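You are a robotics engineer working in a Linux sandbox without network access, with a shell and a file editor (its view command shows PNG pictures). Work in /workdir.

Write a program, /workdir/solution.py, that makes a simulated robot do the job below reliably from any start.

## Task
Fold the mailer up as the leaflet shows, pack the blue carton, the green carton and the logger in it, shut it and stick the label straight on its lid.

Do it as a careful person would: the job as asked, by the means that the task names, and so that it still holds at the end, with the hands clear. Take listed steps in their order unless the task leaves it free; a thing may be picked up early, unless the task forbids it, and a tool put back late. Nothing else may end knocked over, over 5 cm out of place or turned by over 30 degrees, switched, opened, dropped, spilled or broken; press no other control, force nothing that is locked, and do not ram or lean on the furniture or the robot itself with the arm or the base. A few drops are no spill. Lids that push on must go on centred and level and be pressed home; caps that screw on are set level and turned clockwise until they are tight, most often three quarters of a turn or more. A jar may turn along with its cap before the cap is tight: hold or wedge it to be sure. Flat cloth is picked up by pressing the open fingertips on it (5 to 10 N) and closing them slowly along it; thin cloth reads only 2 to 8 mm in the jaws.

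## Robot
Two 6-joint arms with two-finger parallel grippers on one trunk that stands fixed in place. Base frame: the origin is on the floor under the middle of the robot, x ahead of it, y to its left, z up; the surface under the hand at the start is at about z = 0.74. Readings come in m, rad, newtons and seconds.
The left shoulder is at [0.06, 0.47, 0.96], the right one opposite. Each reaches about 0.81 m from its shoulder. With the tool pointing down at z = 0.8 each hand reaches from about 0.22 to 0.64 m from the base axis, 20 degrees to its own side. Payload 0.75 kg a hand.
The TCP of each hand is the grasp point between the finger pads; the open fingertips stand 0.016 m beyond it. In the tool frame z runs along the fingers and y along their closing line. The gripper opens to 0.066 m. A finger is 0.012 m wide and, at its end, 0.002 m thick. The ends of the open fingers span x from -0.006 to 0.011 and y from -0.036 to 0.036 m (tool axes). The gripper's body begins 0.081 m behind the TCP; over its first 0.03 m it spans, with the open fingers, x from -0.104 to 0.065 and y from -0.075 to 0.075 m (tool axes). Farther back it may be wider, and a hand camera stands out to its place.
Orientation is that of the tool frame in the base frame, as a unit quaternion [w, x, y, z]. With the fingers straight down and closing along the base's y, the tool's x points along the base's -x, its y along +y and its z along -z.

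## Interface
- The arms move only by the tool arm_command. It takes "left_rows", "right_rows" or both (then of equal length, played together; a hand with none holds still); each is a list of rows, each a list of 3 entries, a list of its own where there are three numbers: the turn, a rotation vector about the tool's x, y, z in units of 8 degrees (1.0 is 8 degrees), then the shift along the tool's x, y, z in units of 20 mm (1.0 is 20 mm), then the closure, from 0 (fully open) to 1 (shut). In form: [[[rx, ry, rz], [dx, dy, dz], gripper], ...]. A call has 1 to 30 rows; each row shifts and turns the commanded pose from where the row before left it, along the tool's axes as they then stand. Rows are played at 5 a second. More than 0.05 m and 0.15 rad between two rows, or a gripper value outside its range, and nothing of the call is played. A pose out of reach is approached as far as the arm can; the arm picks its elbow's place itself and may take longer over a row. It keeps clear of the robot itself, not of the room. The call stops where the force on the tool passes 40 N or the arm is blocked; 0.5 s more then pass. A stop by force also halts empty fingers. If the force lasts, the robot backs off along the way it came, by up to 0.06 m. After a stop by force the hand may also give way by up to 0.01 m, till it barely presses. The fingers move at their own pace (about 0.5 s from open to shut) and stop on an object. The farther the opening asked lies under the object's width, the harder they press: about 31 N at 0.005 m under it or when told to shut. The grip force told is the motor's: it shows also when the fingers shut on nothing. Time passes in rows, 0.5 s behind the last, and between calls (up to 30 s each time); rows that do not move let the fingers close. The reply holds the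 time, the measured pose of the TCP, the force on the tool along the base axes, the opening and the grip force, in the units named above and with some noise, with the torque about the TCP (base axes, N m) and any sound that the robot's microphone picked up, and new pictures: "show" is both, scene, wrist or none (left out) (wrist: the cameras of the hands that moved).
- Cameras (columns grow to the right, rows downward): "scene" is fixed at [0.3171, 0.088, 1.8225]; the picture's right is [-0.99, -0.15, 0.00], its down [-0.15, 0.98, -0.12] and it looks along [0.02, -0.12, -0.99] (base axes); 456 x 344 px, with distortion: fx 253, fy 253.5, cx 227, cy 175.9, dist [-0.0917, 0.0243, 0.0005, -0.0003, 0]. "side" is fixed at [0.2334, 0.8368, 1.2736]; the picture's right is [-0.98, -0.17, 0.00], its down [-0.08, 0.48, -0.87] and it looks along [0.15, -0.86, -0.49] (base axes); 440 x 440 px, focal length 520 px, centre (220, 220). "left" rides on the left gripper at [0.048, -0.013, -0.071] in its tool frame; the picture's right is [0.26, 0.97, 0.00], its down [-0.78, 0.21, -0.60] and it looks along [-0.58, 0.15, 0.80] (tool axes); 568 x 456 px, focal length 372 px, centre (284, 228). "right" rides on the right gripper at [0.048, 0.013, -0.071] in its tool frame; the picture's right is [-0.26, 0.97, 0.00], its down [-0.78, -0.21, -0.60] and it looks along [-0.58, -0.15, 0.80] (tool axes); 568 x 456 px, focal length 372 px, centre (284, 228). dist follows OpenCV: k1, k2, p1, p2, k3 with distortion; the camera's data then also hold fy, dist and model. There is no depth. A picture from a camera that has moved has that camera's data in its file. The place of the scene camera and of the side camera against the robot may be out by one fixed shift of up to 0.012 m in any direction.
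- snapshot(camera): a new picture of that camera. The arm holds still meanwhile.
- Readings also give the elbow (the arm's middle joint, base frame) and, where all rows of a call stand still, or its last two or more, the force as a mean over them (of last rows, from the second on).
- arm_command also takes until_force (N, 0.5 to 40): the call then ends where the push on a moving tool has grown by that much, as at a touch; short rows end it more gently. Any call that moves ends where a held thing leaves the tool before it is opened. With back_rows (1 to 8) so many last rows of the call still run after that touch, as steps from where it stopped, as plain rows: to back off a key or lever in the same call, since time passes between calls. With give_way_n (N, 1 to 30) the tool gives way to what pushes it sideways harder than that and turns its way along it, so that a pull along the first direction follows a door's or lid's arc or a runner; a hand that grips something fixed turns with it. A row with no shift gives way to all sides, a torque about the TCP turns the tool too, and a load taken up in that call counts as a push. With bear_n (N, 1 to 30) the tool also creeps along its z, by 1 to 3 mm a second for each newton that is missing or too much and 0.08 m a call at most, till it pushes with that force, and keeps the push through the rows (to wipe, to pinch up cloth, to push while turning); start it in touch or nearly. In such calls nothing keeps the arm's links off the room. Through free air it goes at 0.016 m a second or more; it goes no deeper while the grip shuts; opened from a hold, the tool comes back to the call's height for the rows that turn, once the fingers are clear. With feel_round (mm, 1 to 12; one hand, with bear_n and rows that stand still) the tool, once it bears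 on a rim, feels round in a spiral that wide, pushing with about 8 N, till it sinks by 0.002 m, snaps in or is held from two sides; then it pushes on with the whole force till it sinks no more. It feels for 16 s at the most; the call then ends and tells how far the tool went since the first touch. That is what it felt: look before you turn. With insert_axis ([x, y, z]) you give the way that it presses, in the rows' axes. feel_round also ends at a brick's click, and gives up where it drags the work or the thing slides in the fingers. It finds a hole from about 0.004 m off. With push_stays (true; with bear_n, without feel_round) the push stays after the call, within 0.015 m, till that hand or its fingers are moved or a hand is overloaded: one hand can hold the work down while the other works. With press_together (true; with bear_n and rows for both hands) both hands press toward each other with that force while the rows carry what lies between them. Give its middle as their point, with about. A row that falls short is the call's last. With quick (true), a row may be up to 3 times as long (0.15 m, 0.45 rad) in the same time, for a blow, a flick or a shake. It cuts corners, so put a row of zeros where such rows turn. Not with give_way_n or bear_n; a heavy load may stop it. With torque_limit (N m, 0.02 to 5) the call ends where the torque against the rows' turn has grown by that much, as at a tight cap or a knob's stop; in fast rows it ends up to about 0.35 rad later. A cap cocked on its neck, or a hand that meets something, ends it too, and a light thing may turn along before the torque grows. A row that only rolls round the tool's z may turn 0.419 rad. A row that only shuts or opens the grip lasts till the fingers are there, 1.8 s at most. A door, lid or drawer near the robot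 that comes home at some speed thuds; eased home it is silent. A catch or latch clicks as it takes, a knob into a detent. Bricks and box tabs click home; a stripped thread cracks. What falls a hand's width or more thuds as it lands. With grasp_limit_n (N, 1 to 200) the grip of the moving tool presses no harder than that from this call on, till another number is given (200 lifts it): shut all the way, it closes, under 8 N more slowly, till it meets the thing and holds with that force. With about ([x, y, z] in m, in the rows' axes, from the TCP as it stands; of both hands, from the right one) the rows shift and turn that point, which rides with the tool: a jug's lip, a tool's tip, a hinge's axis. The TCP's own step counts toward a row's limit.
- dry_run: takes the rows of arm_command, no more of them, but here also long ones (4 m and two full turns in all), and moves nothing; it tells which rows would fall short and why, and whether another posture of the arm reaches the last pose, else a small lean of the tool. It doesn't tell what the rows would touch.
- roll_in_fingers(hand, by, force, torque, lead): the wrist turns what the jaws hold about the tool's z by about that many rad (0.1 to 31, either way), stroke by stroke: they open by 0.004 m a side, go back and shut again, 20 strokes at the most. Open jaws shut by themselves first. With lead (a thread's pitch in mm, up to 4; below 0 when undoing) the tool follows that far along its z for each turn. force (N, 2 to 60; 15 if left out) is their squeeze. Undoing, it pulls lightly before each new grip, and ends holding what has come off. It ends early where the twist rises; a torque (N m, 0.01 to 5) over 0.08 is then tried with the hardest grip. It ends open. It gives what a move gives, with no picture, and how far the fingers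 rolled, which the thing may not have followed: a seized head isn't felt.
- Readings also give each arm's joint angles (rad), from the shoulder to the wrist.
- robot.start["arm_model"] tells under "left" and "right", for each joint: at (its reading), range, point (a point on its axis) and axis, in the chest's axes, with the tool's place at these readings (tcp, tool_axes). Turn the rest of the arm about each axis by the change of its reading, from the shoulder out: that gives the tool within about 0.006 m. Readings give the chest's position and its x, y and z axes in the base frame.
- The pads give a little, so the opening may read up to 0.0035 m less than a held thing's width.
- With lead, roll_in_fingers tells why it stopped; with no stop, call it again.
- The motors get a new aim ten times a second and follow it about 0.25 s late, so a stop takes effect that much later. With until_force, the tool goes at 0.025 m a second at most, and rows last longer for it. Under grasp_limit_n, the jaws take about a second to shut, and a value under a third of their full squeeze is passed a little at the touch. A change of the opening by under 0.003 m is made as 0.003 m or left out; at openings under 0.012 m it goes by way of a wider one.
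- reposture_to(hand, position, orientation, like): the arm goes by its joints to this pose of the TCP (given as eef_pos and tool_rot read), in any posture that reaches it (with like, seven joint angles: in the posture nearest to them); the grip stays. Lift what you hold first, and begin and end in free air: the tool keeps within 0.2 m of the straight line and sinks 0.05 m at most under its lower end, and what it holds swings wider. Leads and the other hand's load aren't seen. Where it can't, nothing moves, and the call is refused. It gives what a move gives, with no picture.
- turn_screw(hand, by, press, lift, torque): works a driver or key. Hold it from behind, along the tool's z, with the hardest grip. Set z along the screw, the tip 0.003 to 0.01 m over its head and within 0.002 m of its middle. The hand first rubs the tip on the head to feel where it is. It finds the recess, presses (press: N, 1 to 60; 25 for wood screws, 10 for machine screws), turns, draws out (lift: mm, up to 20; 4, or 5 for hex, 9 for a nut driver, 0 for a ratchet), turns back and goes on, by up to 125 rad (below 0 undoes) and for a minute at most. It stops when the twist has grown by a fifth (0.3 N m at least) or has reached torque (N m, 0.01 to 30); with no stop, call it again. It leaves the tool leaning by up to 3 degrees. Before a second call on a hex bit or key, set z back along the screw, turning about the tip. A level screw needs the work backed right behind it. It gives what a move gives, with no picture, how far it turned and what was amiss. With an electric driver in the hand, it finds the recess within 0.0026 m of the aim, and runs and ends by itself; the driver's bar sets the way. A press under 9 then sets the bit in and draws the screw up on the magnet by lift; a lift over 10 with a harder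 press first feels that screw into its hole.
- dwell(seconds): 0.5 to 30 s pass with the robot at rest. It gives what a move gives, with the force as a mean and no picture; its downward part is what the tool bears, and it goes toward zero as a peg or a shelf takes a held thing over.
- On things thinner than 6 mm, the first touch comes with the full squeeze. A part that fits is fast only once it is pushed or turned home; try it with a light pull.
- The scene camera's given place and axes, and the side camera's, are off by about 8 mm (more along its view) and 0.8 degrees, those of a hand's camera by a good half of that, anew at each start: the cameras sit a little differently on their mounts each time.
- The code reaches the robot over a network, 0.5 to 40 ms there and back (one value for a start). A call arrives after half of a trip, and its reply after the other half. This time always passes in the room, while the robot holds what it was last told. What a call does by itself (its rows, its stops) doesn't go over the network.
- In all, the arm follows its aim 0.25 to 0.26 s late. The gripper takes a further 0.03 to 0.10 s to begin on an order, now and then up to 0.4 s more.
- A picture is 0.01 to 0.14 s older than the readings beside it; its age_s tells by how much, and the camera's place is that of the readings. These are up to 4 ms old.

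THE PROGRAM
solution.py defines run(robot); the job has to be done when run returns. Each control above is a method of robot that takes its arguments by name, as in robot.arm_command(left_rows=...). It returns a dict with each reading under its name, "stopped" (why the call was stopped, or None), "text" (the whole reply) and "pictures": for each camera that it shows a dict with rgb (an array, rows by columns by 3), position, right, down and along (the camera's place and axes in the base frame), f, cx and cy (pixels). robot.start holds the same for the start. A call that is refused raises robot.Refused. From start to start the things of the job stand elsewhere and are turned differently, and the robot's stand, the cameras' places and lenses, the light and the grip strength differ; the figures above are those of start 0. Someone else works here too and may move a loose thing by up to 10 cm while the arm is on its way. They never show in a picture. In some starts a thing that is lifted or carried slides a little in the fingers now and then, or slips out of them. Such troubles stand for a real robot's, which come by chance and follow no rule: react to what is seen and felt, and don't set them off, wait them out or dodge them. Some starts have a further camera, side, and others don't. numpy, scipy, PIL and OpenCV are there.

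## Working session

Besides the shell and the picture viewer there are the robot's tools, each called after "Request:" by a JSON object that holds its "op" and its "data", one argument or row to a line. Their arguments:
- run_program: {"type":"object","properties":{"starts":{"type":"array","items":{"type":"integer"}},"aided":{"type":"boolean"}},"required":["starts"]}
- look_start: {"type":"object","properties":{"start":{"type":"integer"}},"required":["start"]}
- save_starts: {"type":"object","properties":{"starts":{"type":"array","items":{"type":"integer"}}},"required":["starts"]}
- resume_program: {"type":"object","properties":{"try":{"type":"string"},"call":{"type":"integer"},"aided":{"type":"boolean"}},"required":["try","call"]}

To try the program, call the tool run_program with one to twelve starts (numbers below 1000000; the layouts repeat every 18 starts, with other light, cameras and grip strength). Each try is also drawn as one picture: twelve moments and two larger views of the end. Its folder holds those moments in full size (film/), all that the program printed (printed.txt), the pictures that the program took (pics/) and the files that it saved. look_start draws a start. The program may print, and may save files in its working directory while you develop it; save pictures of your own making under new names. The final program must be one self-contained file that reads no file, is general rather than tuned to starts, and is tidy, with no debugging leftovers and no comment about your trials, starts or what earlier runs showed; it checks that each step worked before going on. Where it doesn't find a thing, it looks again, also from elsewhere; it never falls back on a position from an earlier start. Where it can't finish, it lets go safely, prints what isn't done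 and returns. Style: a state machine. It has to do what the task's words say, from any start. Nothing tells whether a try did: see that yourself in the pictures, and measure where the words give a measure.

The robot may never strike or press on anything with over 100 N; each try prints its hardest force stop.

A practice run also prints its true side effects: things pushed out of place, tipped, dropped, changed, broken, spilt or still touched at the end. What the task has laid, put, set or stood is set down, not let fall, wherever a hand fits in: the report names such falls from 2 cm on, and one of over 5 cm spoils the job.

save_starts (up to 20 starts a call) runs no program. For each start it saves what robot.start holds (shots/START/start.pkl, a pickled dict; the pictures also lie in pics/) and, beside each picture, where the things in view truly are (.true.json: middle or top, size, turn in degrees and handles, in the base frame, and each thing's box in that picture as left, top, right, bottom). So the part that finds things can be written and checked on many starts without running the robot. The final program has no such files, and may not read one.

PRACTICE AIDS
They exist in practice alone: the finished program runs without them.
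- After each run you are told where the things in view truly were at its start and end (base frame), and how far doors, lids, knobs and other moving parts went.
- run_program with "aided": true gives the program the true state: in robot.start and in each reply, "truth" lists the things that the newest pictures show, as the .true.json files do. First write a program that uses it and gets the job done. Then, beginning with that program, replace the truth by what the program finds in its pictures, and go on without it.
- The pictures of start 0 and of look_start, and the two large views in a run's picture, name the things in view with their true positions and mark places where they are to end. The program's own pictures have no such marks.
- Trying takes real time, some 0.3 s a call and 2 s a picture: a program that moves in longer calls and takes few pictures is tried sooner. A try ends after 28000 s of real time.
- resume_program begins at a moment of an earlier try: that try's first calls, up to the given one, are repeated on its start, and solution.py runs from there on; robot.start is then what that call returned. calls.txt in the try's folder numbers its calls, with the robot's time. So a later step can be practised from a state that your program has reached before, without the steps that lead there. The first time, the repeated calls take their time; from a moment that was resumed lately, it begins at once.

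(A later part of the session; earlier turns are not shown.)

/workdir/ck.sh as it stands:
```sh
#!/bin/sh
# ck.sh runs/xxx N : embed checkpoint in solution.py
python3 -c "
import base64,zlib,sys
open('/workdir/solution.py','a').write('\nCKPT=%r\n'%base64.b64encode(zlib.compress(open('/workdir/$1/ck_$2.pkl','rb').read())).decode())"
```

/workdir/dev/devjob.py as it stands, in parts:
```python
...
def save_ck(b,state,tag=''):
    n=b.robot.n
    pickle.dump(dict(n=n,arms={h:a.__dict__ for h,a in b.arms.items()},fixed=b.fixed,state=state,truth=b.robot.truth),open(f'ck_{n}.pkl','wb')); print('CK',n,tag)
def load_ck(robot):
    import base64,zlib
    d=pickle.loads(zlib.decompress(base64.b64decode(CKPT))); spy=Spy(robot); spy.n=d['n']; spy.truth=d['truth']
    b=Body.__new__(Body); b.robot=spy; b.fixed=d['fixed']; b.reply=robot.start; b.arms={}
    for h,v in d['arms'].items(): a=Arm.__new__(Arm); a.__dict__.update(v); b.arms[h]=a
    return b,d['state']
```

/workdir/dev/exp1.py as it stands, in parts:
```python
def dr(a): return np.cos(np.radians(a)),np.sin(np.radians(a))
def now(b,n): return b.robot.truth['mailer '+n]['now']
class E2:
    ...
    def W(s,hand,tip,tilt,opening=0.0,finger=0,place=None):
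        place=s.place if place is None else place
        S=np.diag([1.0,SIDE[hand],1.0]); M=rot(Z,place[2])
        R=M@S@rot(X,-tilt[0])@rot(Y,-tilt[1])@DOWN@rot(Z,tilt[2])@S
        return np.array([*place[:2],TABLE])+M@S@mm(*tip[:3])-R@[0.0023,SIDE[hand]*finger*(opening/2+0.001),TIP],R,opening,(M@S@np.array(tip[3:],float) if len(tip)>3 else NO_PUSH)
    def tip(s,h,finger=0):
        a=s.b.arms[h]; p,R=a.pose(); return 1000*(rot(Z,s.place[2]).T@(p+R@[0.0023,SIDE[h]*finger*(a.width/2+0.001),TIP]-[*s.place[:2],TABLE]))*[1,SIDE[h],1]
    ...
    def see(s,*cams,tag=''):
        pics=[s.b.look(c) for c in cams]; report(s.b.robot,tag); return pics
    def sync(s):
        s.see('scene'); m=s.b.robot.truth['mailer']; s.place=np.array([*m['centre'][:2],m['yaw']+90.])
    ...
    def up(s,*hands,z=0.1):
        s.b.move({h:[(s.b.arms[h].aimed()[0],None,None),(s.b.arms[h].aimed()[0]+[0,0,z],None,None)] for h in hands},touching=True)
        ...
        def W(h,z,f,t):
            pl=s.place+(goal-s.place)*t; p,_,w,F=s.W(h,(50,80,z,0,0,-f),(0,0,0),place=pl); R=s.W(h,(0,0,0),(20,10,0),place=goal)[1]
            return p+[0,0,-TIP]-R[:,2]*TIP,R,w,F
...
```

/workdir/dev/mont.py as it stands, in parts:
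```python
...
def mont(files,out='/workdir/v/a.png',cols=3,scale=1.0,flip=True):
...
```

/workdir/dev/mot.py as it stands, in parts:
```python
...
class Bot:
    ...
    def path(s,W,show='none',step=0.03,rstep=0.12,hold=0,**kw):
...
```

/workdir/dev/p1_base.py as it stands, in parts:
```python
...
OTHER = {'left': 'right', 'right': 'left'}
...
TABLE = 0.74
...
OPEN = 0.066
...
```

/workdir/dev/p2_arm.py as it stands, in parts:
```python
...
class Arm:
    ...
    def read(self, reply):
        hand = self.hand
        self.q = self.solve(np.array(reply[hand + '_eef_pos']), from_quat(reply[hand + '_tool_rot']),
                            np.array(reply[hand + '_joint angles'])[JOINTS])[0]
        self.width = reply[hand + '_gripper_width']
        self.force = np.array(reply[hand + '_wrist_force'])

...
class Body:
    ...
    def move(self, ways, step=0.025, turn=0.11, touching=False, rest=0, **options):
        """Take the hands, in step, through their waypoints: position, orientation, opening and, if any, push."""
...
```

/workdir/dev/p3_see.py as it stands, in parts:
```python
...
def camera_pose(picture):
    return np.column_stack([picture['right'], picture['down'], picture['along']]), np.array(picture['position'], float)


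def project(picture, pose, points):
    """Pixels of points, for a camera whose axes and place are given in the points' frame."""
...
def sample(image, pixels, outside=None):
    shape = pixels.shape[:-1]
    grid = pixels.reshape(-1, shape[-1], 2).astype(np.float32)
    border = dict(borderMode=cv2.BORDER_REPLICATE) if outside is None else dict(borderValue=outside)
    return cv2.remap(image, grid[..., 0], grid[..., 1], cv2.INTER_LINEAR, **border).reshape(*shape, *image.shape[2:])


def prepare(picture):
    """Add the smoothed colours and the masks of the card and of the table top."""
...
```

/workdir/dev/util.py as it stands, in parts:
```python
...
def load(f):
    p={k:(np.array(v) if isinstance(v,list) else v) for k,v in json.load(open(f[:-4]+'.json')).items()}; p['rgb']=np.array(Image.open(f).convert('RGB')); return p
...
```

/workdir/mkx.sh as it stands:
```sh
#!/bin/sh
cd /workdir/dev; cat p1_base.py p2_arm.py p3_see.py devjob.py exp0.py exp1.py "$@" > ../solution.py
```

```bash
cd /workdir; cat dev/chk.py dev/t17.py dev/e8.py dev/e9.py dev/e10.py dev/e11.py dev/mont.py; ls start0/pics shots/17 shots/17/pics; cat shots/17/pics/000_scene.true.json | head -c 3000
```

```text
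"""dev: clearance checker. poses in the mailer frame."""
import pickle
from scipy.spatial import ConvexHull
exec(open('/workdir/dev/p1_base.py').read()+open('/workdir/dev/p2_arm.py').read())
np.set_printoptions(linewidth=200,suppress=True,precision=1)
START=pickle.load(open('/workdir/shots/17/start.pkl','rb'))
ARMS={h:Arm(START,h) for h in HANDS}
def boxp(x0,x1,y0,y1,z0,z1): return np.array([[x,y,z] for x in(x0,x1) for y in(y0,y1) for z in(z0,z1)],float)
def parts(w):
    h=w*500; P={}
    for s in(-1,1):
        P['f%+d'%s]=np.vstack([boxp(-3,7.5,h+0.5,h+2.5,16,16),boxp(-13.5,13.2,h+3,h+16,-14,-14),boxp(-26,20,h+6,h+32,-50,-50),boxp(-30,20,h+6,h+42,-81,-81)])*[1,s,1]
    P['body']=boxp(-35,20,-75,75,-135,-81); P['d405']=boxp(-108,-35,-25,25,-135,-84); P['cam']=boxp(20,65,-28,28,-111,-71); P['wrist']=boxp(-35,35,-35,35,-230,-135)
    return {k:v/1000 for k,v in P.items()}
def surf(V,step=0.006):
    H=ConvexHull(V); out=[]
    for a,b,c in V[H.simplices]:
        n=max(2,int(max(np.linalg.norm(a-b),np.linalg.norm(a-c),np.linalg.norm(b-c))/step)+1)
        out+=[a+(b-a)*i/n+(c-a)*j/n for i in range(n+1) for j in range(n+1-i)]
    return np.array(out)
GRID={}
for n,p in BLANK.items():
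    o=p[3]; g=np.stack(np.meshgrid(np.arange(o[:,0].min(),o[:,0].max(),.003),np.arange(o[:,1].min(),o[:,1].max(),.003)),-1).reshape(-1,2)
    g=[q for q in g if cv2.pointPolygonTest((o[:,:2]*1000).astype(np.float32),tuple(q*1000),False)>0]
    g=np.vstack([np.c_[g,np.full(len(g),CARD/2)],outline_samples(o,0.0015)[0]]); GRID[n]=np.vstack([g+Z*CARD/2,g-Z*CARD/2])
def short(n): return n.replace('right ','R').replace('left ','L').replace('front ear','fear').replace('back ear','bear')
def both(**k): return {s+' '+n.replace('fear','front ear').replace('bear','back ear'):v for n,v in k.items() for s in HANDS}
def check(hand,W,angles,place=(0.365,0.02,0),other=None,lim=8,tag='',extra={}):
    p,R,w=W[:3]; M=rot(Z,place[2]); o=np.array([*place[:2],TABLE]); out=[]
    pl,Rl=M.T@(p-o),M.T@R; poses=panel_poses(angles)
    obs={n:(GRID[n]@poses[n][0].T+poses[n][1],GRID[n]) for n in BLANK}
    if other is not None:
        P=np.vstack([surf(V) for V in parts(other[2]).values()]); P=(P@other[1].T+other[0]-o)@M; obs['HAND']=(P,P)
    for n,P in extra.items(): obs[n]=(P,P)
    hulls={k:ConvexHull(V).equations for k,V in parts(w).items()}
    for n,(P,flat) in obs.items():
        L=(P-pl)@Rl; best=(1e9,)
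        for k,E in hulls.items():
            d=(L@E[:,:3].T+E[:,3]).max(1); i=d.argmin()
            if d[i]<best[0]: best=(d[i],k,i)
        d,k,i=best
        if d*1000<(lim if n!='HAND' else 25): out.append(f"{short(n)}:{d*1000:.0f}[{k} z{L[i,2]*1000:.0f} @{flat[i,0]*1000:.0f},{flat[i,1]*1000:.0f}]")
    V=np.vstack([V for k,V in parts(w).items() if k[0]!='f'])@R.T+p
    low=(V[:,2].min()-TABLE)*1000; S=np.vstack([surf(V,0.02) for V in parts(w).values()])@R.T+p
    pl=np.maximum(S[:,0]-0.19,S[:,2]-0.84).min()*1000
    a=ARMS[hand]; a.q,miss=a.solve(p,R,a.q)
    wr=a.chain(a.q)[2]; reach=np.linalg.norm(wr[4]-wr[1])
    print(tag,hand[0],'reach %.3f'%reach,'MISS %.0f'%(miss*1000) if miss>1e-3 else '','q',np.round(a.q[3:],1),'low %.0f'%low if low<90 else '','plate %.0f'%pl if pl<30 else '',' '.join(out))
def grip(hand,place,tip,tilt,opening=0.0,finger=0):
    S=np.diag([1.0,SIDE[hand],1.0]); M=rot(Z,place[2])
    R=M@S@rot(X,-tilt[0])@rot(Y,-tilt[1])@DOWN@rot(Z,tilt[2])@S
    return np.array([*place[:2],TABLE])+M@S@mm(*tip)-R@[0.0023,SIDE[hand]*finger*(opening/2+0.001),TIP],R,opening
def dr(a): return np.cos(np.radians(a)),np.sin(np.radians(a))
exec(open('/workdir/dev/chk.py').read())
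pl=(0.365,0.02,0)
H=grip('right',pl,(15,45,3),(25,10,0)); check('right',H,{},pl)
for t in ((5,0,0),(5,15,0),(5,25,0),(10,20,0)):
    check('left',grip('left',pl,(172,131,0),t,OPEN,1),{},pl,H,tag=str(t))
for th,r,v,off,t in ((12,90,116,10,(50,0,0)),(12,90,116,10,(50,0,-90)),(12,90,116,10,(50,0,90)),(30,80,100,8,(50,0,90)),(50,60,80,8,(50,0,90)),(70,50,70,8,(50,0,90)),(90,45,70,6,(50,0,90)),(120,45,70,6,(45,0,90)),(150,45,70,4,(40,0,90)),(168,45,70,2,(40,0,90))):
    c,s=dr(th); check('left',grip('left',pl,(54+r*c+off*s,v,1.4+r*s-off*c),t),{'back':th,'lid':min(th/5,8),'left wing':min(th*.6,15)},pl,H,tag=str((th,t)))
    if th>=90: check('right',H,{'back':th,'lid':8},pl)
def run(robot):
    rng=np.random.default_rng(1); log=[]
    keep=lambda r:{k:v for k,v in r.items() if k not in('pictures','truth')}
    class L:
        start=robot.start
        def arm_command(s,**kw):
            r=robot.arm_command(**kw); log.append((kw,keep(r))); return r
    b=Body(L()); log.append((None,keep(robot.start)))
    b.move({h:[(b.arms[h].pose()[0]*[1,1,0]+[0,0,1.02],None,None),PARK(h)] for h in HANDS})
    for k in range(14):
        W={}
        for h in HANDS:
            s=SIDE[h]
            while True:
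                p=np.array([rng.uniform(.28,.45),s*rng.uniform(0.1,0.22),rng.uniform(.88,.92)])
                R=rot(X,-s*rng.uniform(0,40))@rot(Y,rng.uniform(-20,20))@DOWN@rot(Z,rng.uniform(-60,60))
                q,m=b.arms[h].solve(p,R,b.arms[h].q)
                if m<1e-4 and q[2]>0.6: break
            W[h]=[(p,R,None)]
        b.move(W)
        for j in range(7):
            if j in (0,4):
                r=robot.dwell(seconds=1.0); log.append(({},keep(r))); b.take(r)
            d=unit(rng.normal(size=3))*rng.choice([0.003,0.008,0.015])
            b.move({h:[(b.arms[h].aimed()[0]+d,None,None)] for h in HANDS},step=rng.choice([0.002,0.005,0.02]),touching=True)
    pickle.dump(log,open('log.pkl','wb')); print(len(log)); print(log[5][1]['text'])
def run(robot):
    b,place=load_ck(robot); e=Ex(b,place)
    for lean,f,quick in ((5,6,0),(5,6,1),(5,3,1),(20,6,1)):
        R=rot(X,lean)@DOWN; w=OPEN; u=77; print(lean,f,quick)
        e.go('right',[(u,-150,60),(u,-148,10)],R,-1,w)
        e.go('right',[(u,-147,-1),(u,-147,-2,0,0,-4)],R,-1,w,say=True,step=0.002,touching=True); z0=e.tip('right',-1)[2]
        def arc(a,r,f): c,s=np.cos(np.radians(a)),np.sin(np.radians(a)); return (u,-92.4-r*c,z0+r*s,0,f*c,-f*s)
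        e.go('right',[(u,-142,z0,0,2,-2),(u,-142,z0,0,f,-2)],R,-1,w,say=True,step=0.002,touching=True); e.see('right')
        for A in ([(5,10,15,20,25,30)] if quick else [[a] for a in (2,4,6,9,12,16,20,25,30)]):
            e.go('right',[arc(a,49.6,f) for a in A],R,-1,w,say=True,step=0.005,touching=True); e.see('right')
        if b.robot.truth['mailer right back ear']['now']>5: break
        e.go('right',[(u,-150,35)],R,-1,w); e.see('right'); e.sync()
    e.go('right',[arc(a,49.6,2) for a in (35,40,45)],R,-1,w,say=True,step=0.005,touching=True); e.see('right','side')
    e.go('right',[(u,-150,35)],R,-1,w,say=True); e.see('right')
    if b.robot.truth['mailer right back ear']['now']<5: return
    for a in (60,90,110,130,150):
        e.go('right',[(u,-150,3),arc(7,35,0)]+[arc(k,35,0) for k in range(20,a+1,10)],R,-1,w,step=0.006); e.see('right',tag=f'at {a}')
        e.go('right',[arc(k,35,0) for k in range(a,19,-10)]+[(u,-150,20)],R,-1,w,step=0.01); e.see('right',tag='free')
    e.see('side')
def run(robot):
    b,place=load_ck(robot); e=Ex(b,place); log=[]
    for h,p,R in (('right',(150,-200),rot(X,5)@DOWN),('left',(150,200),rot(X,-25)@DOWN)):
        a=b.arms[h]; L=[]
        e.go(h,[(*p,120),(*p,12)],R); e.go(h,[(*p,4)],R,step=0.002)
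        r=unit((e.P(*p,0)-a.points[0])*[1,1,0]); t=np.cross(Z,r)
        for d in [-3*Z]*4+[8*t]*3+[-8*t]*6+[8*t]*3+[4*r]*3+[-4*r]*6+[4*r]*3:
            ok=e.shift(h,d,touching=True,step=0.003,rest=3,say=False); L.append((a.q,a.command,np.array([a.force@r,a.force@t,a.force[2]]),a.force,e.tip(h),b.reply[h+'_moment']))
            if not ok: break
        log.append((a.__dict__,L)); e.go(h,[(*p,120)],R); b.move({h:[PARK(h)]})
    pickle.dump(log,open('log.pkl','wb'))
def run(robot):
    b,place=load_ck(robot); e=E2(b,place)
    e.slide(np.array([0.368,0.02,0.])); save_ck(b,e.place,'slid')
    e.hold('left',20,35,(25,0,0),20); e.sync()
    v=45; T=(10,4,-90); w=OPEN; f=12; g=1
    e.go('right',[(-116,v,100),(-115,v,10)],T,w,g)
    e.go('right',[(-114,v,-1),(-114,v,-2,0,0,-4)],T,w,g,step=0.002,touching=True); z0=e.tip('right',g)[2]
    def arc(a,r,f): c,s=dr(a); return (-54-r*c,v,z0+r*s,f*c,0,-f*s)
    e.go('right',[(-109,v,z0,2,0,-2),(-109,v,z0,f,0,-3)],T,w,g,step=0.002,touching=True); e.see('right')
    for a in (5,10,15,20,25,30,40,50):
        e.go('right',[arc(a,55,f)],T,w,g,step=0.003,touching=True); e.see('right','scene')
    e.go('right',[arc(25,55,3),arc(15,55,0),(-115,v,15)],T,w,g,step=0.005); e.see('right','scene')
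    save_ck(b,e.place)
import sys,glob,os
from PIL import Image,ImageDraw
def mont(files,out='/workdir/v/a.png',cols=3,scale=1.0,flip=True):
    ims=[]
    for f in files:
        im=Image.open(f).convert('RGB')
        if flip and ('left' in os.path.basename(f) or 'right' in os.path.basename(f)): im=im.rotate(180)
        w=int(568*scale); im=im.resize((w,int(im.height*w/im.width)),Image.LANCZOS) if im.width/im.height>1.1 else im.resize((int(456*scale),int(456*scale)),Image.LANCZOS)
        ImageDraw.Draw(im).text((3,3),os.path.basename(f)[:-4],fill=(255,255,0)); ims.append(im)
    w=max(i.width for i in ims);h=max(i.height for i in ims)
    W=Image.new('RGB',(w*cols,h*((len(ims)+cols-1)//cols)))
    for k,im in enumerate(ims): W.paste(im,((k%cols)*w,(k//cols)*h))
    W.save(out)
if __name__=='__main__':
    a=sys.argv[1:]; cols=int(a[0]); sc=float(a[1]); mont(a[2:],cols=cols,scale=sc)
shots/17:
pics
start.pkl

shots/17/pics:
000_left.json
000_left.png
000_left.true.json
000_right.json
000_right.png
000_right.true.json
000_scene.json
000_scene.png
000_scene.true.json
000_side.json
000_side.png
000_side.true.json

start0/pics:
000_left.json
000_left.png
000_right.json
000_right.png
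000_scene.json
000_scene.png
000_side.json
000_side.png
{"time_s": 0.0, "things": [{"name": "mailer", "centre": [0.34, 0.048, 0.741], "size": [0.191, 0.108, 0.003], "yaw": -90.0, "tilt": 0, "foot_top_z": [0.74, 0.743], "box": [192, 198, 254, 232]}, {"name": "blue carton", "centre": [0.439, 0.474, 0.763], "size": [0.092, 0.044, 0.03], "yaw": -26.0, "tilt": 0, "foot_top_z": [0.748, 0.778], "box": [83, 176, 105, 197]}, {"name": "mailer inside", "top": [0.344, 0.048, 0.743], "size": [0.147, 0.081], "yaw": -90.0}, {"name": "green carton", "centre": [0.406, 0.407, 0.758], "size": [0.082, 0.04, 0.02], "yaw": -26.0, "tilt": 0, "foot_top_z": [0.748, 0.768], "box": [101, 179, 126, 205]}, {"name": "logger", "centre": [0.374, 0.342, 0.757], "size": [0.07, 0.036, 0.018], "yaw": -26.0, "tilt": 0, "foot_top_z": [0.748, 0.766], "box": [121, 189, 142, 212]}, {"name": "label", "centre": [0.359, -0.316, 0.815], "size": [0.06, 0.09, 0.0], "yaw": -83.0, "tilt": 0, "foot_top_z": [0.814, 0.816], "box": [331, 190, 357, 217]}, {"name": "mailer front wall", "centre": [0.258, 0.048, 0.741], "moves": "turns", "axis": [0.0, 1.0, 0.0], "pivot": [0.286, 0.048, 0.741], "now": -0.0, "shut_open": [90.0, 0.0], "box": [192, 231, 254, 250]}, {"name": "mailer right front ear", "centre": [0.26, -0.068, 0.741], "handles": [[0.264, -0.086, 0.741]], "moves": "turns", "axis": [-1.0, 0.0, 0.0], "pivot": [0.258, -0.044, 0.741], "now": -0.0, "shut_open": [90.0, 0.0], "box": [253, 233, 269, 250]}, {"name": "mailer right outer wall", "centre": [0.34, -0.075, 0.741], "moves": "turns", "axis": [-1.0, 0.0, 0.0], "pivot": [0.34, -0.047, 0.741], "now": -0.0, "shut_open": [90.0, 0.0], "box": [254, 199, 272, 233]}, {"name": "mailer right wall top", "centre": [0.34, -0.106, 0.741], "moves": "turns", "axis": [-1.0, 0.0, 0.0],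 "pivot": [0.34, -0.102, 0.741], "now": 0.0, "shut_open": [90.0, 0.0], "box": [271, 217, 274, 232]}, {"name": "mailer back wall", "centre": [0.421, 0.049, 0.741], "moves": "turns", "axis": [0.0, -1.0, 0.0], "pivot": [0.394, 0.049, 0.741], "now": -0.0, "shut_open": [90.0, 0.0], "box": [195, 182, 233, 199]}, {"name": "mailer right inner wall", "centre": [0.34, -0.136, 0.741], "handles": [[0.34, -0.155, 0.741]], "moves": "turns", "axis": [-1.0, 0.0, 0.0], "pivot": [0.34, -0.109, 0.741], "now": 0.0, "shut_open": [90.0, 0.0], "box": [273, 209, 291, 232]}, {"name": "mailer right back ear", "centre": [0.42, -0.067, 0.741], "handles": [[0.416, -0.086, 0.741]], "moves": "turns", "axis": [-1.0, 0.0, 0.0], "pivot": [0.422, -0.044, 0.741], "now": 0.0, "shut_open": [90.0, 0.0]}, {"name": "mailer left front ear", "centre": [0.259, 0.164, 0.741], "handles": [[0.263, 0.183, 0.741]], "moves": "turns", "axis": [1.0, 0.0, 0.0], "pivot": [0.257, 0.141, 0.741], "now": -0.0, "shut_open": [90.0, 0.0], "box": [177, 232, 193, 248]}, {"name": "mailer left outer wall", "centre": [0.339, 0.172, 0.741], "moves": "turns", "axis": [1.0, 0.0, 0.0], "pivot": [0.339, 0.144, 0.741], "now": -0.0, "shut_open": [90.0, 0.0], "box": [174, 198, 195, 232]}, {"name": "mailer lef
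```

View /workdir/start0/pics/000_side.png

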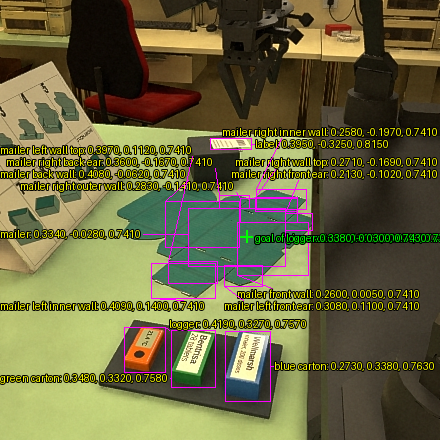

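View /workdir/start0/pics/000_scene.png

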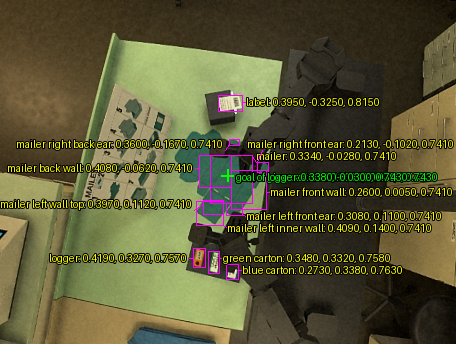

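```bash
cd /workdir; cat >> dev/exp1.py <<'EOF'

class E3(E2):
    held=None
    def hold(s,h,u,v,tilt,f=14,w=0.,z=100):
        E2.hold(s,h,u,v,tilt,f,w,z); s.held=(h,s.W(h,(u,v,1,0,0,-f),tilt,w))
    def let(s,z=0.1):
        h=s.held[0]; s.held=None; s.up(h,z=z)
    def go(s,h,pts,tilt,w=0.,finger=0,say=True,opp=0.7,**kw):
        if not isinstance(tilt,list): tilt=[tilt]*len(pts)
        if not isinstance(w,list): w=[w]*len(pts)
        ways={h:[s.W(h,p,t,ww,finger) for p,t,ww in zip(pts,tilt,w)]}
        if s.held and s.held[0]!=h:
            o,H=s.held
            if any(W[3][:2].any() for W in ways[h]) or s.b.arms[o].push[:2].any():
                ways[o]=[(*H[:3],H[3]-opp*W[3]*[1,1,0]) for W in ways[h]]
        ok=s.b.move(ways,**kw)
        if say: print('  ',s.b.robot.n,h[0],np.array(pts[-1],float),'->',s.tip(h,finger),'F',s.b.arms[h].force,'w%.1f'%(s.b.arms[h].width*1000),*(('| H',s.tip(OTHER[h]),s.b.arms[OTHER[h]].force) if s.held else ()))
        if not ok: print('CUT')
        return ok
    def turn(s,*cams,tag=''): return s.see(*cams,tag=tag)
EOF
cat > dev/e12.py <<'EOF'
def run(robot):
    b,place=load_ck(robot); e=E3(b,place)
    e.hold('left',30,10,(30,0,0),14); e.sync()
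    v=30; T=(10,4,-90); w=OPEN; f=7; g=1
    def arc(a,r,f): c,s=dr(a); return (-54-r*c,v,z0+r*s,f*c,0,-f*s)
    for k in range(3):
        e.go('right',[(-120,v,60),(-119,v,10)],T,w,g,say=False)
        e.go('right',[(-117,v,-1),(-117,v,-2,0,0,-4)],T,w,g,step=0.002,touching=True); z0=e.tip('right',g)[2]
        e.go('right',[(-109,v,z0,2,0,-3),(-109,v,z0,f,0,-3)],T,w,g,step=0.002,touching=True); e.see('right')
        e.go('right',[arc(a,55,f) for a in (5,10,15,20,25,30)],T,w,g,step=0.005,touching=True); e.see('right','side')
        e.go('right',[arc(25,55,3),arc(15,57,0),(-119,v,15)],T,w,g,step=0.005); e.see('right'); e.sync()
        if now(b,'front wall')>6: break
    save_ck(b,e.place)
EOF
./mkx.sh e12.py; ./ck.sh runs/018_start17 30
```

```text
(no output)
```

Request:
{"op": "resume_program", "data": {
  "try": "runs/018_start17",
  "call": 30,
  "aided": true
}}

```text
start 17: the program ran to its end; ended at 80 s after 33 calls; force stops 0; side effects: wj mailer is still touched; picture: runs/019_start17/film.png
truly, at the start (base frame, m): mailer middle [0.34, 0.048, 0.741], turned -90.0 degrees; blue carton middle [0.439, 0.474, 0.763], turned -26.0 degrees; mailer inside top [0.344, 0.048, 0.743], turned -90.0 degrees; green carton middle [0.406, 0.407, 0.758], turned -26.0 degrees; logger middle [0.374, 0.342, 0.757], turned -26.0 degrees; label middle [0.359, -0.316, 0.815], turned -83.0 degrees; mailer front wall middle [0.258, 0.048, 0.741], turned to -0.0 degrees (shut 90.0, open 0.0); mailer right front ear middle [0.26, -0.068, 0.741], turned to -0.0 degrees (shut 90.0, open 0.0); mailer right outer wall middle [0.34, -0.075, 0.741], turned to -0.0 degrees (shut 90.0, open 0.0); mailer right wall top middle [0.34, -0.106, 0.741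], turned to 0.0 degrees (shut 90.0, open 0.0); mailer back wall middle [0.421, 0.049, 0.741], turned to -0.0 degrees (shut 90.0, open 0.0); mailer right inner wall middle [0.34, -0.136, 0.741], turned to 0.0 degrees (shut 90.0, open 0.0); mailer right back ear middle [0.42, -0.067, 0.741], turned to 0.0 degrees (shut 90.0, open 0.0); mailer left front ear middle [0.259, 0.164, 0.741], turned to -0.0 degrees (shut 90.0, open 0.0); mailer left outer wall middle [0.339, 0.172, 0.741], turned to -0.0 degrees (shut 90.0, open 0.0); mailer left wall top middle [0.339, 0.203, 0.741], turned to 0.0 degrees (shut 90.0, open 0.0)
truly, at the end (base frame, m): mailer middle [0.37, 0.026, 0.741], turned -90.0 degrees; blue carton middle [0.439, 0.474, 0.763], turned -26.0 degrees; mailer inside top [0.374, 0.026, 0.743], turned -90.0 degrees; green carton middle [0.406, 0.407, 0.758], turned -26.0 degrees; logger middle [0.374, 0.342, 0.757], turned -26.0 degrees; label middle [0.359, -0.316, 0.815], turned -83.0 degrees; mailer front wall middle [0.289, 0.026, 0.742], turned to 0.0 degrees (shut 90.0, open 0.0); mailer back wall middle [0.452, 0.026, 0.742], turned to 0.2 degrees (shut 90.0, open 0.0); mailer right front ear middle [0.29, -0.09, 0.742], turned to 0.0 degrees (shut 90.0, open 0.0); mailer left back ear middle [0.45, 0.142, 0.742], turned to 0.1 degrees (shut 90.0, open 0.0); mailer left outer wall middle [0.37, 0.15, 0.742], turned to 0.6 degrees (shut 90.0, open 0.0); mailer right outer wall middle [0.37, -0.097, 0.742], turned to 0.1 degrees (shut 90.0, open 0.0); mailer lid middle [0.532, 0.026, 0.742], turned to -0.0 degrees (shut 90.0, open 0.0); mailer left wall top middle [0.37, 0.18, 0.742], turned to -0.0 degrees (shut 90.0, open 0.0); mailer right back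 ear middle [0.45, -0.09, 0.742], turned to 0.1 degrees (shut 90.0, open 0.0); mailer right wall top middle [0.37, -0.128, 0.742], turned to -0.0 degrees (shut 90.0, open 0.0)
truly, parts that move: mailer front wall turns from 90 (shut) to 0 (open) degrees: -0 at the start, -0 to 0.3 on the way, 0 at the end; mailer right front ear turns from 90 (shut) to 0 (open) degrees: -0 at the start, -0 to 0.1 on the way, 0 at the end; mailer right outer wall turns from 90 (shut) to 0 (open) degrees: -0 at the start, -0 to 0.2 on the way, 0.1 at the end; mailer right wall top turns from 90 (shut) to 0 (open) degrees: 0 at the start, 0 to 0 on the way, -0 at the end; mailer back wall turns from 90 (shut) to 0 (open) degrees: -0 at the start, -0 to 0.2 on the way, 0.2 at the end; mailer right inner wall turns from 90 (shut) to 0 (open) degrees: 0 at the start, 0 to 0 on the way, -0 at the end; mailer right back ear turns from 90 (shut) to 0 (open) degrees: 0 at the start, 0 to 0.1 on the way, 0.1 at the end; mailer left front ear turns from 90 (shut) to 0 (open) degrees: -0 at the start, -0 to -0 on the way, -0 at the end
   32 l [ 30.  10.   1.   0.   0. -14.] -> [30.2 10.9  0.4] F [ 4.3 -2.5 20.3] w0.0
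[33]   | [0.369, 0.025, 0.741] -1.0 tilt 0
   35 r [-117.   30.   -2.    0.    0.   -4.] -> [-116.5   29.3    1. ] F [ 0.9 -0.1 14.5] w66.0 | H [30.3 10.9  0.3] [ 2.7 -2.5 19.9]
   36 r [-109.   30.    1.    7.    0.   -3.] -> [-110.8   29.9    1.7] F [-8.3 -0.5 -2.3] w66.0 | H [30.1 12.1  0.5] [ 5.8 -2.1 18.4]
[37]   | [0.369, 0.026, 0.741] -1.0 tilt 0
   38 r [-101.6   30.    28.5    6.1    0.    -3.5] -> [-80.7  38.9  25.4] F [ 0.  -0.5 -5.9] w66.0 | H [29.8 12.   0.5] [-0.3  2.1 16.4]
[40]   | [0.369, 0.026, 0.741] 0.0 tilt 0
   41 r [-119.   30.   15.] -> [-118.1   29.4   15.6] F [ 5.8 10.9 -5.1] w66.0 | H [29.8 11.7  0.7] [-2.7  1.4  9.2]
[42]   | [0.369, 0.026, 0.741] 0.0 tilt 0
[43]   | [0.369, 0.026, 0.741] 0.0 tilt 0
   45 r [-117.   30.   -2.    0.    0.   -4.] -> [-117.3   29.8    1.2] F [-1.8 -1.6 13.8] w66.0 | H [30.  10.3  0.7] [-0.4  1.   7. ]
   46 r [-109.    30.     1.2    7.     0.    -3. ] -> [-110.8   30.4    1.3] F [-7.7 -2.3 -2.3] w66.0 | H [30.2 11.2  0.4] [ 7.  -1.1 18. ]
[47]   | [0.37, 0.026, 0.741] 0.0 tilt 0
   48 r [-101.6   30.    28.7    6.1    0.    -3.5] -> [-82.   39.1  26.1] F [ 1.2  0.2 -6.1] w66.0 | H [30.2 11.1  0.5] [-1.   2.8 16.7]
[50]   | [0.37, 0.026, 0.741] 0.0 tilt 0
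   51 r [-119.   30.   15.] -> [-119.1   29.7   14.8] F [ 4.8 12.4 -5. ] w66.0 | H [30.2 10.7  0.6] [ 2.1 -1.   8.7]
[52]   | [0.37, 0.026, 0.741] 0.0 tilt 0
[53]   | [0.37, 0.026, 0.741] 0.0 tilt 0
   55 r [-117.   30.   -2.    0.    0.   -4.] -> [-117.1   29.2    1.1] F [ 2.6  3.5 15.9] w66.0 | H [29.4 10.7  0.6] [ 2.4 -2.1  7.1]
   56 r [-109.    30.     1.1    7.     0.    -3. ] -> [-110.9   30.4    1.3] F [-7.4 -0.5 -1.7] w66.0 | H [29.4 11.4  0.1] [ 7.  -1.4 18.7]
[57]  Louter=1 | [0.37, 0.026, 0.741] 0.0 tilt 0
   58 r [-101.6   30.    28.6    6.1    0.    -3.5] -> [-81.5  38.9  26.3] F [ 0.3  1.2 -6.5] w66.0 | H [29.1 11.3  0.3] [ 2.7  1.5 18.3]
[60]  Louter=1 | [0.37, 0.026, 0.741] 0.0 tilt 0
   61 r [-119.   30.   15.] -> [-119.1   29.2   15. ] F [ 5.  10.6 -4.8] w66.0 | H [29.1 10.9  0.5] [ 4.3 -1.8  8.5]
[62]  Louter=1 | [0.37, 0.026, 0.741] 0.0 tilt 0
[63]  Louter=1 | [0.37, 0.026, 0.741] 0.0 tilt 0
CK 63
```

```bash
cd /workdir; ls runs/019_start17/pics | grep png; python3 dev/mont.py 2 1.0 runs/019_start17/pics/*right.png runs/019_start17/pics/*side.png 2>&1; python3 - <<'EOF'
import glob,sys
sys.path.insert(0,'/workdir/dev')
from mont import mont
f=sorted(glob.glob('/workdir/runs/019_start17/pics/*right.png'))[:3]+sorted(glob.glob('/workdir/runs/019_start17/pics/*side.png'))[:2]
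print(f); mont(f[1:3]+f[4:5],cols=3)
EOF
```

```text
040_scene.png
043_scene.png
048_right.png
050_right.png
051_side.png
054_right.png
055_scene.png
060_right.png
062_right.png
063_side.png
065_right.png
066_scene.png
071_right.png
073_right.png
074_side.png
076_right.png
077_scene.png
['/workdir/runs/019_start17/pics/048_right.png', '/workdir/runs/019_start17/pics/050_right.png', '/workdir/runs/019_start17/pics/054_right.png', '/workdir/runs/019_start17/pics/051_side.png', '/workdir/runs/019_start17/pics/063_side.png']
```

View /workdir/v/a.png

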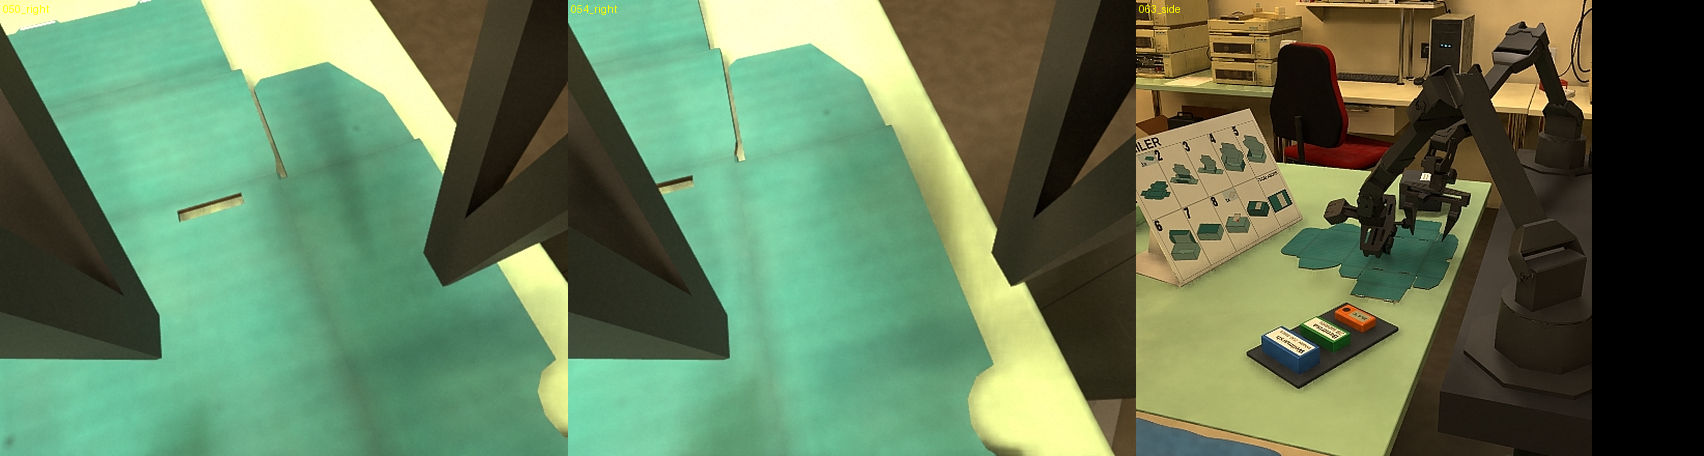

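```bash
cd /workdir; cat > dev/t18.py <<'EOF'
import pickle,json
exec(''.join(open('/workdir/dev/'+f).read() for f in('p1_base.py','p2_arm.py','p3_see.py')))
ims=[]
for k in range(18):
    S=pickle.load(open(f'/workdir/shots/{k}/start.pkl','rb')); p=prepare(S['pictures']['scene'])
    xs,ys=np.arange(0.85,-0.05,-0.003),np.arange(0.6,-0.6,-0.003)
    px=project(p,camera_pose(p),np.stack(np.meshgrid(xs,ys,[TABLE],indexing='ij'),-1)[:,:,0])
    im=sample(p['rgb'],px,0).copy()
    for x in (0.19,0.365): cv2.line(im,(0,int((0.85-x)/0.003)),(400,int((0.85-x)/0.003)),(255,0,0),1)
    cv2.putText(im,str(k),(5,20),0,0.7,(255,255,0),2); ims.append(im)
W=np.vstack([np.hstack(ims[i:i+5]+[np.zeros_like(ims[0])]*(5-len(ims[i:i+5]))) for i in range(0,18,5)])
cv2.imwrite('/workdir/v/a.png',W[...,::-1])
EOF
python3 dev/t18.py
```

```text
(no output)
```

View /workdir/v/a.png

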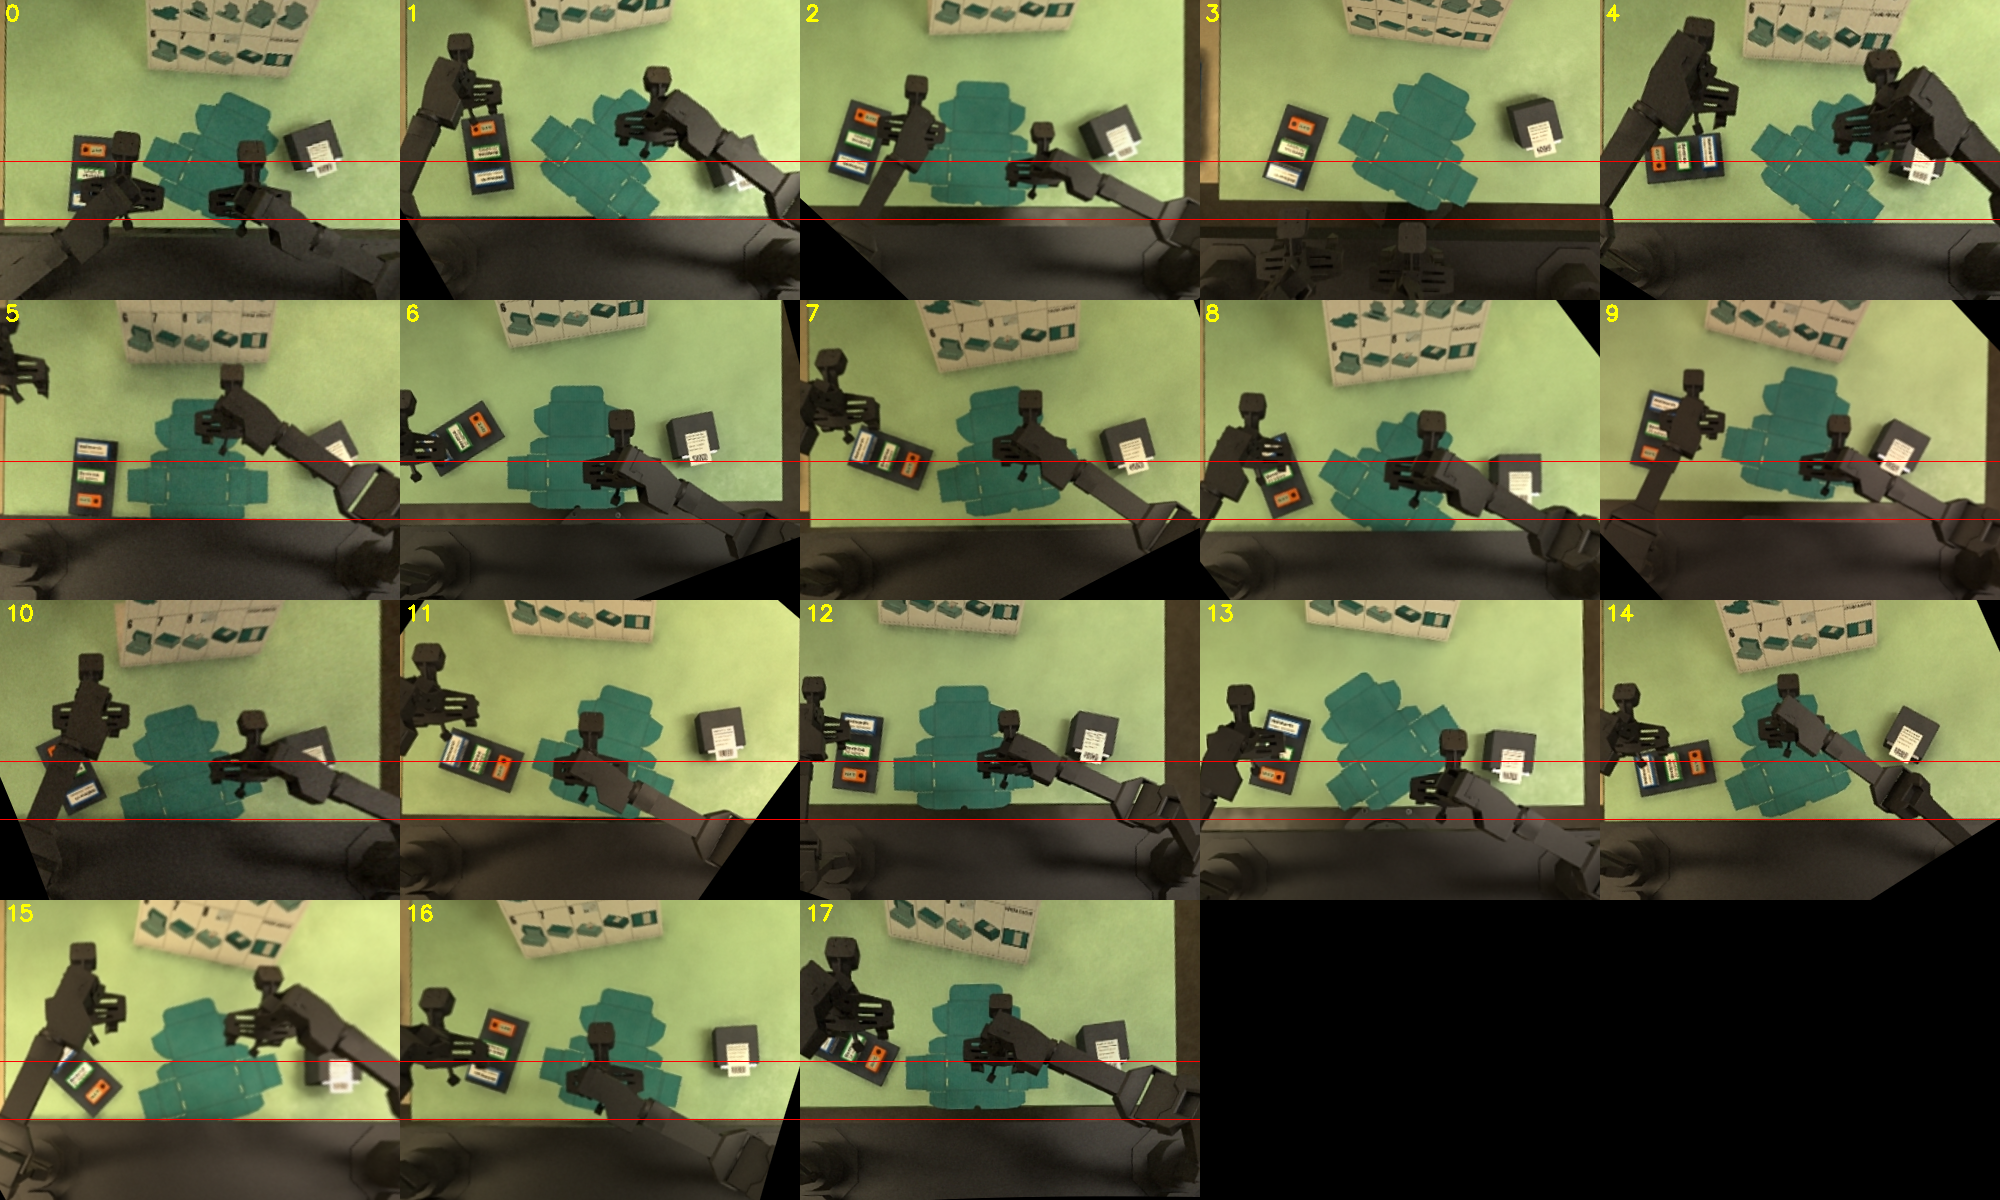

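```bash
cd /workdir; cat > dev/e12.py <<'EOF'
def run(robot):
    b,place=load_ck(robot); e=E3(b,place)
    e.hold('left',30,10,(30,0,0),14); e.sync()
    v=30; w=OPEN; g=1
    def arc(a,r,f): c,s=dr(a); return (-54-r*c,v,z0+r*s,f*c,0,-f*s)
    for T,f in (((0,4,-90),7),((0,4,-90),12),((0,0,-90),10),((8,4,-100),10),((8,4,-80),10)):
        print(T,f)
        e.go('right',[(-117,v,40),(-116,v,10)],T,w,g,say=False)
        e.go('right',[(-114,v,-1),(-114,v,-2,0,0,-4)],T,w,g,step=0.002,touching=True); z0=e.tip('right',g)[2]
        e.go('right',[(-109,v,z0,3,0,-4),(-109,v,z0,f,0,-6)],T,w,g,step=0.002,touching=True)
        for A in ((1,2,3),(5,7),(10,15),(20,25)):
            e.go('right',[arc(a,55,f) for a in A],T,w,g,step=0.005,touching=True); e.see('right')
            if e.tip('right',g)[0]>-100 and now(b,'front wall')<1: break
        e.go('right',[(-119,v,25)],T,w,g,step=0.005,say=False); e.see('right'); e.sync()
        if now(b,'front wall')>6: break
    save_ck(b,e.place)
EOF
./mkx.sh e12.py; ./ck.sh runs/018_start17 30
```

```text
(no output)
```

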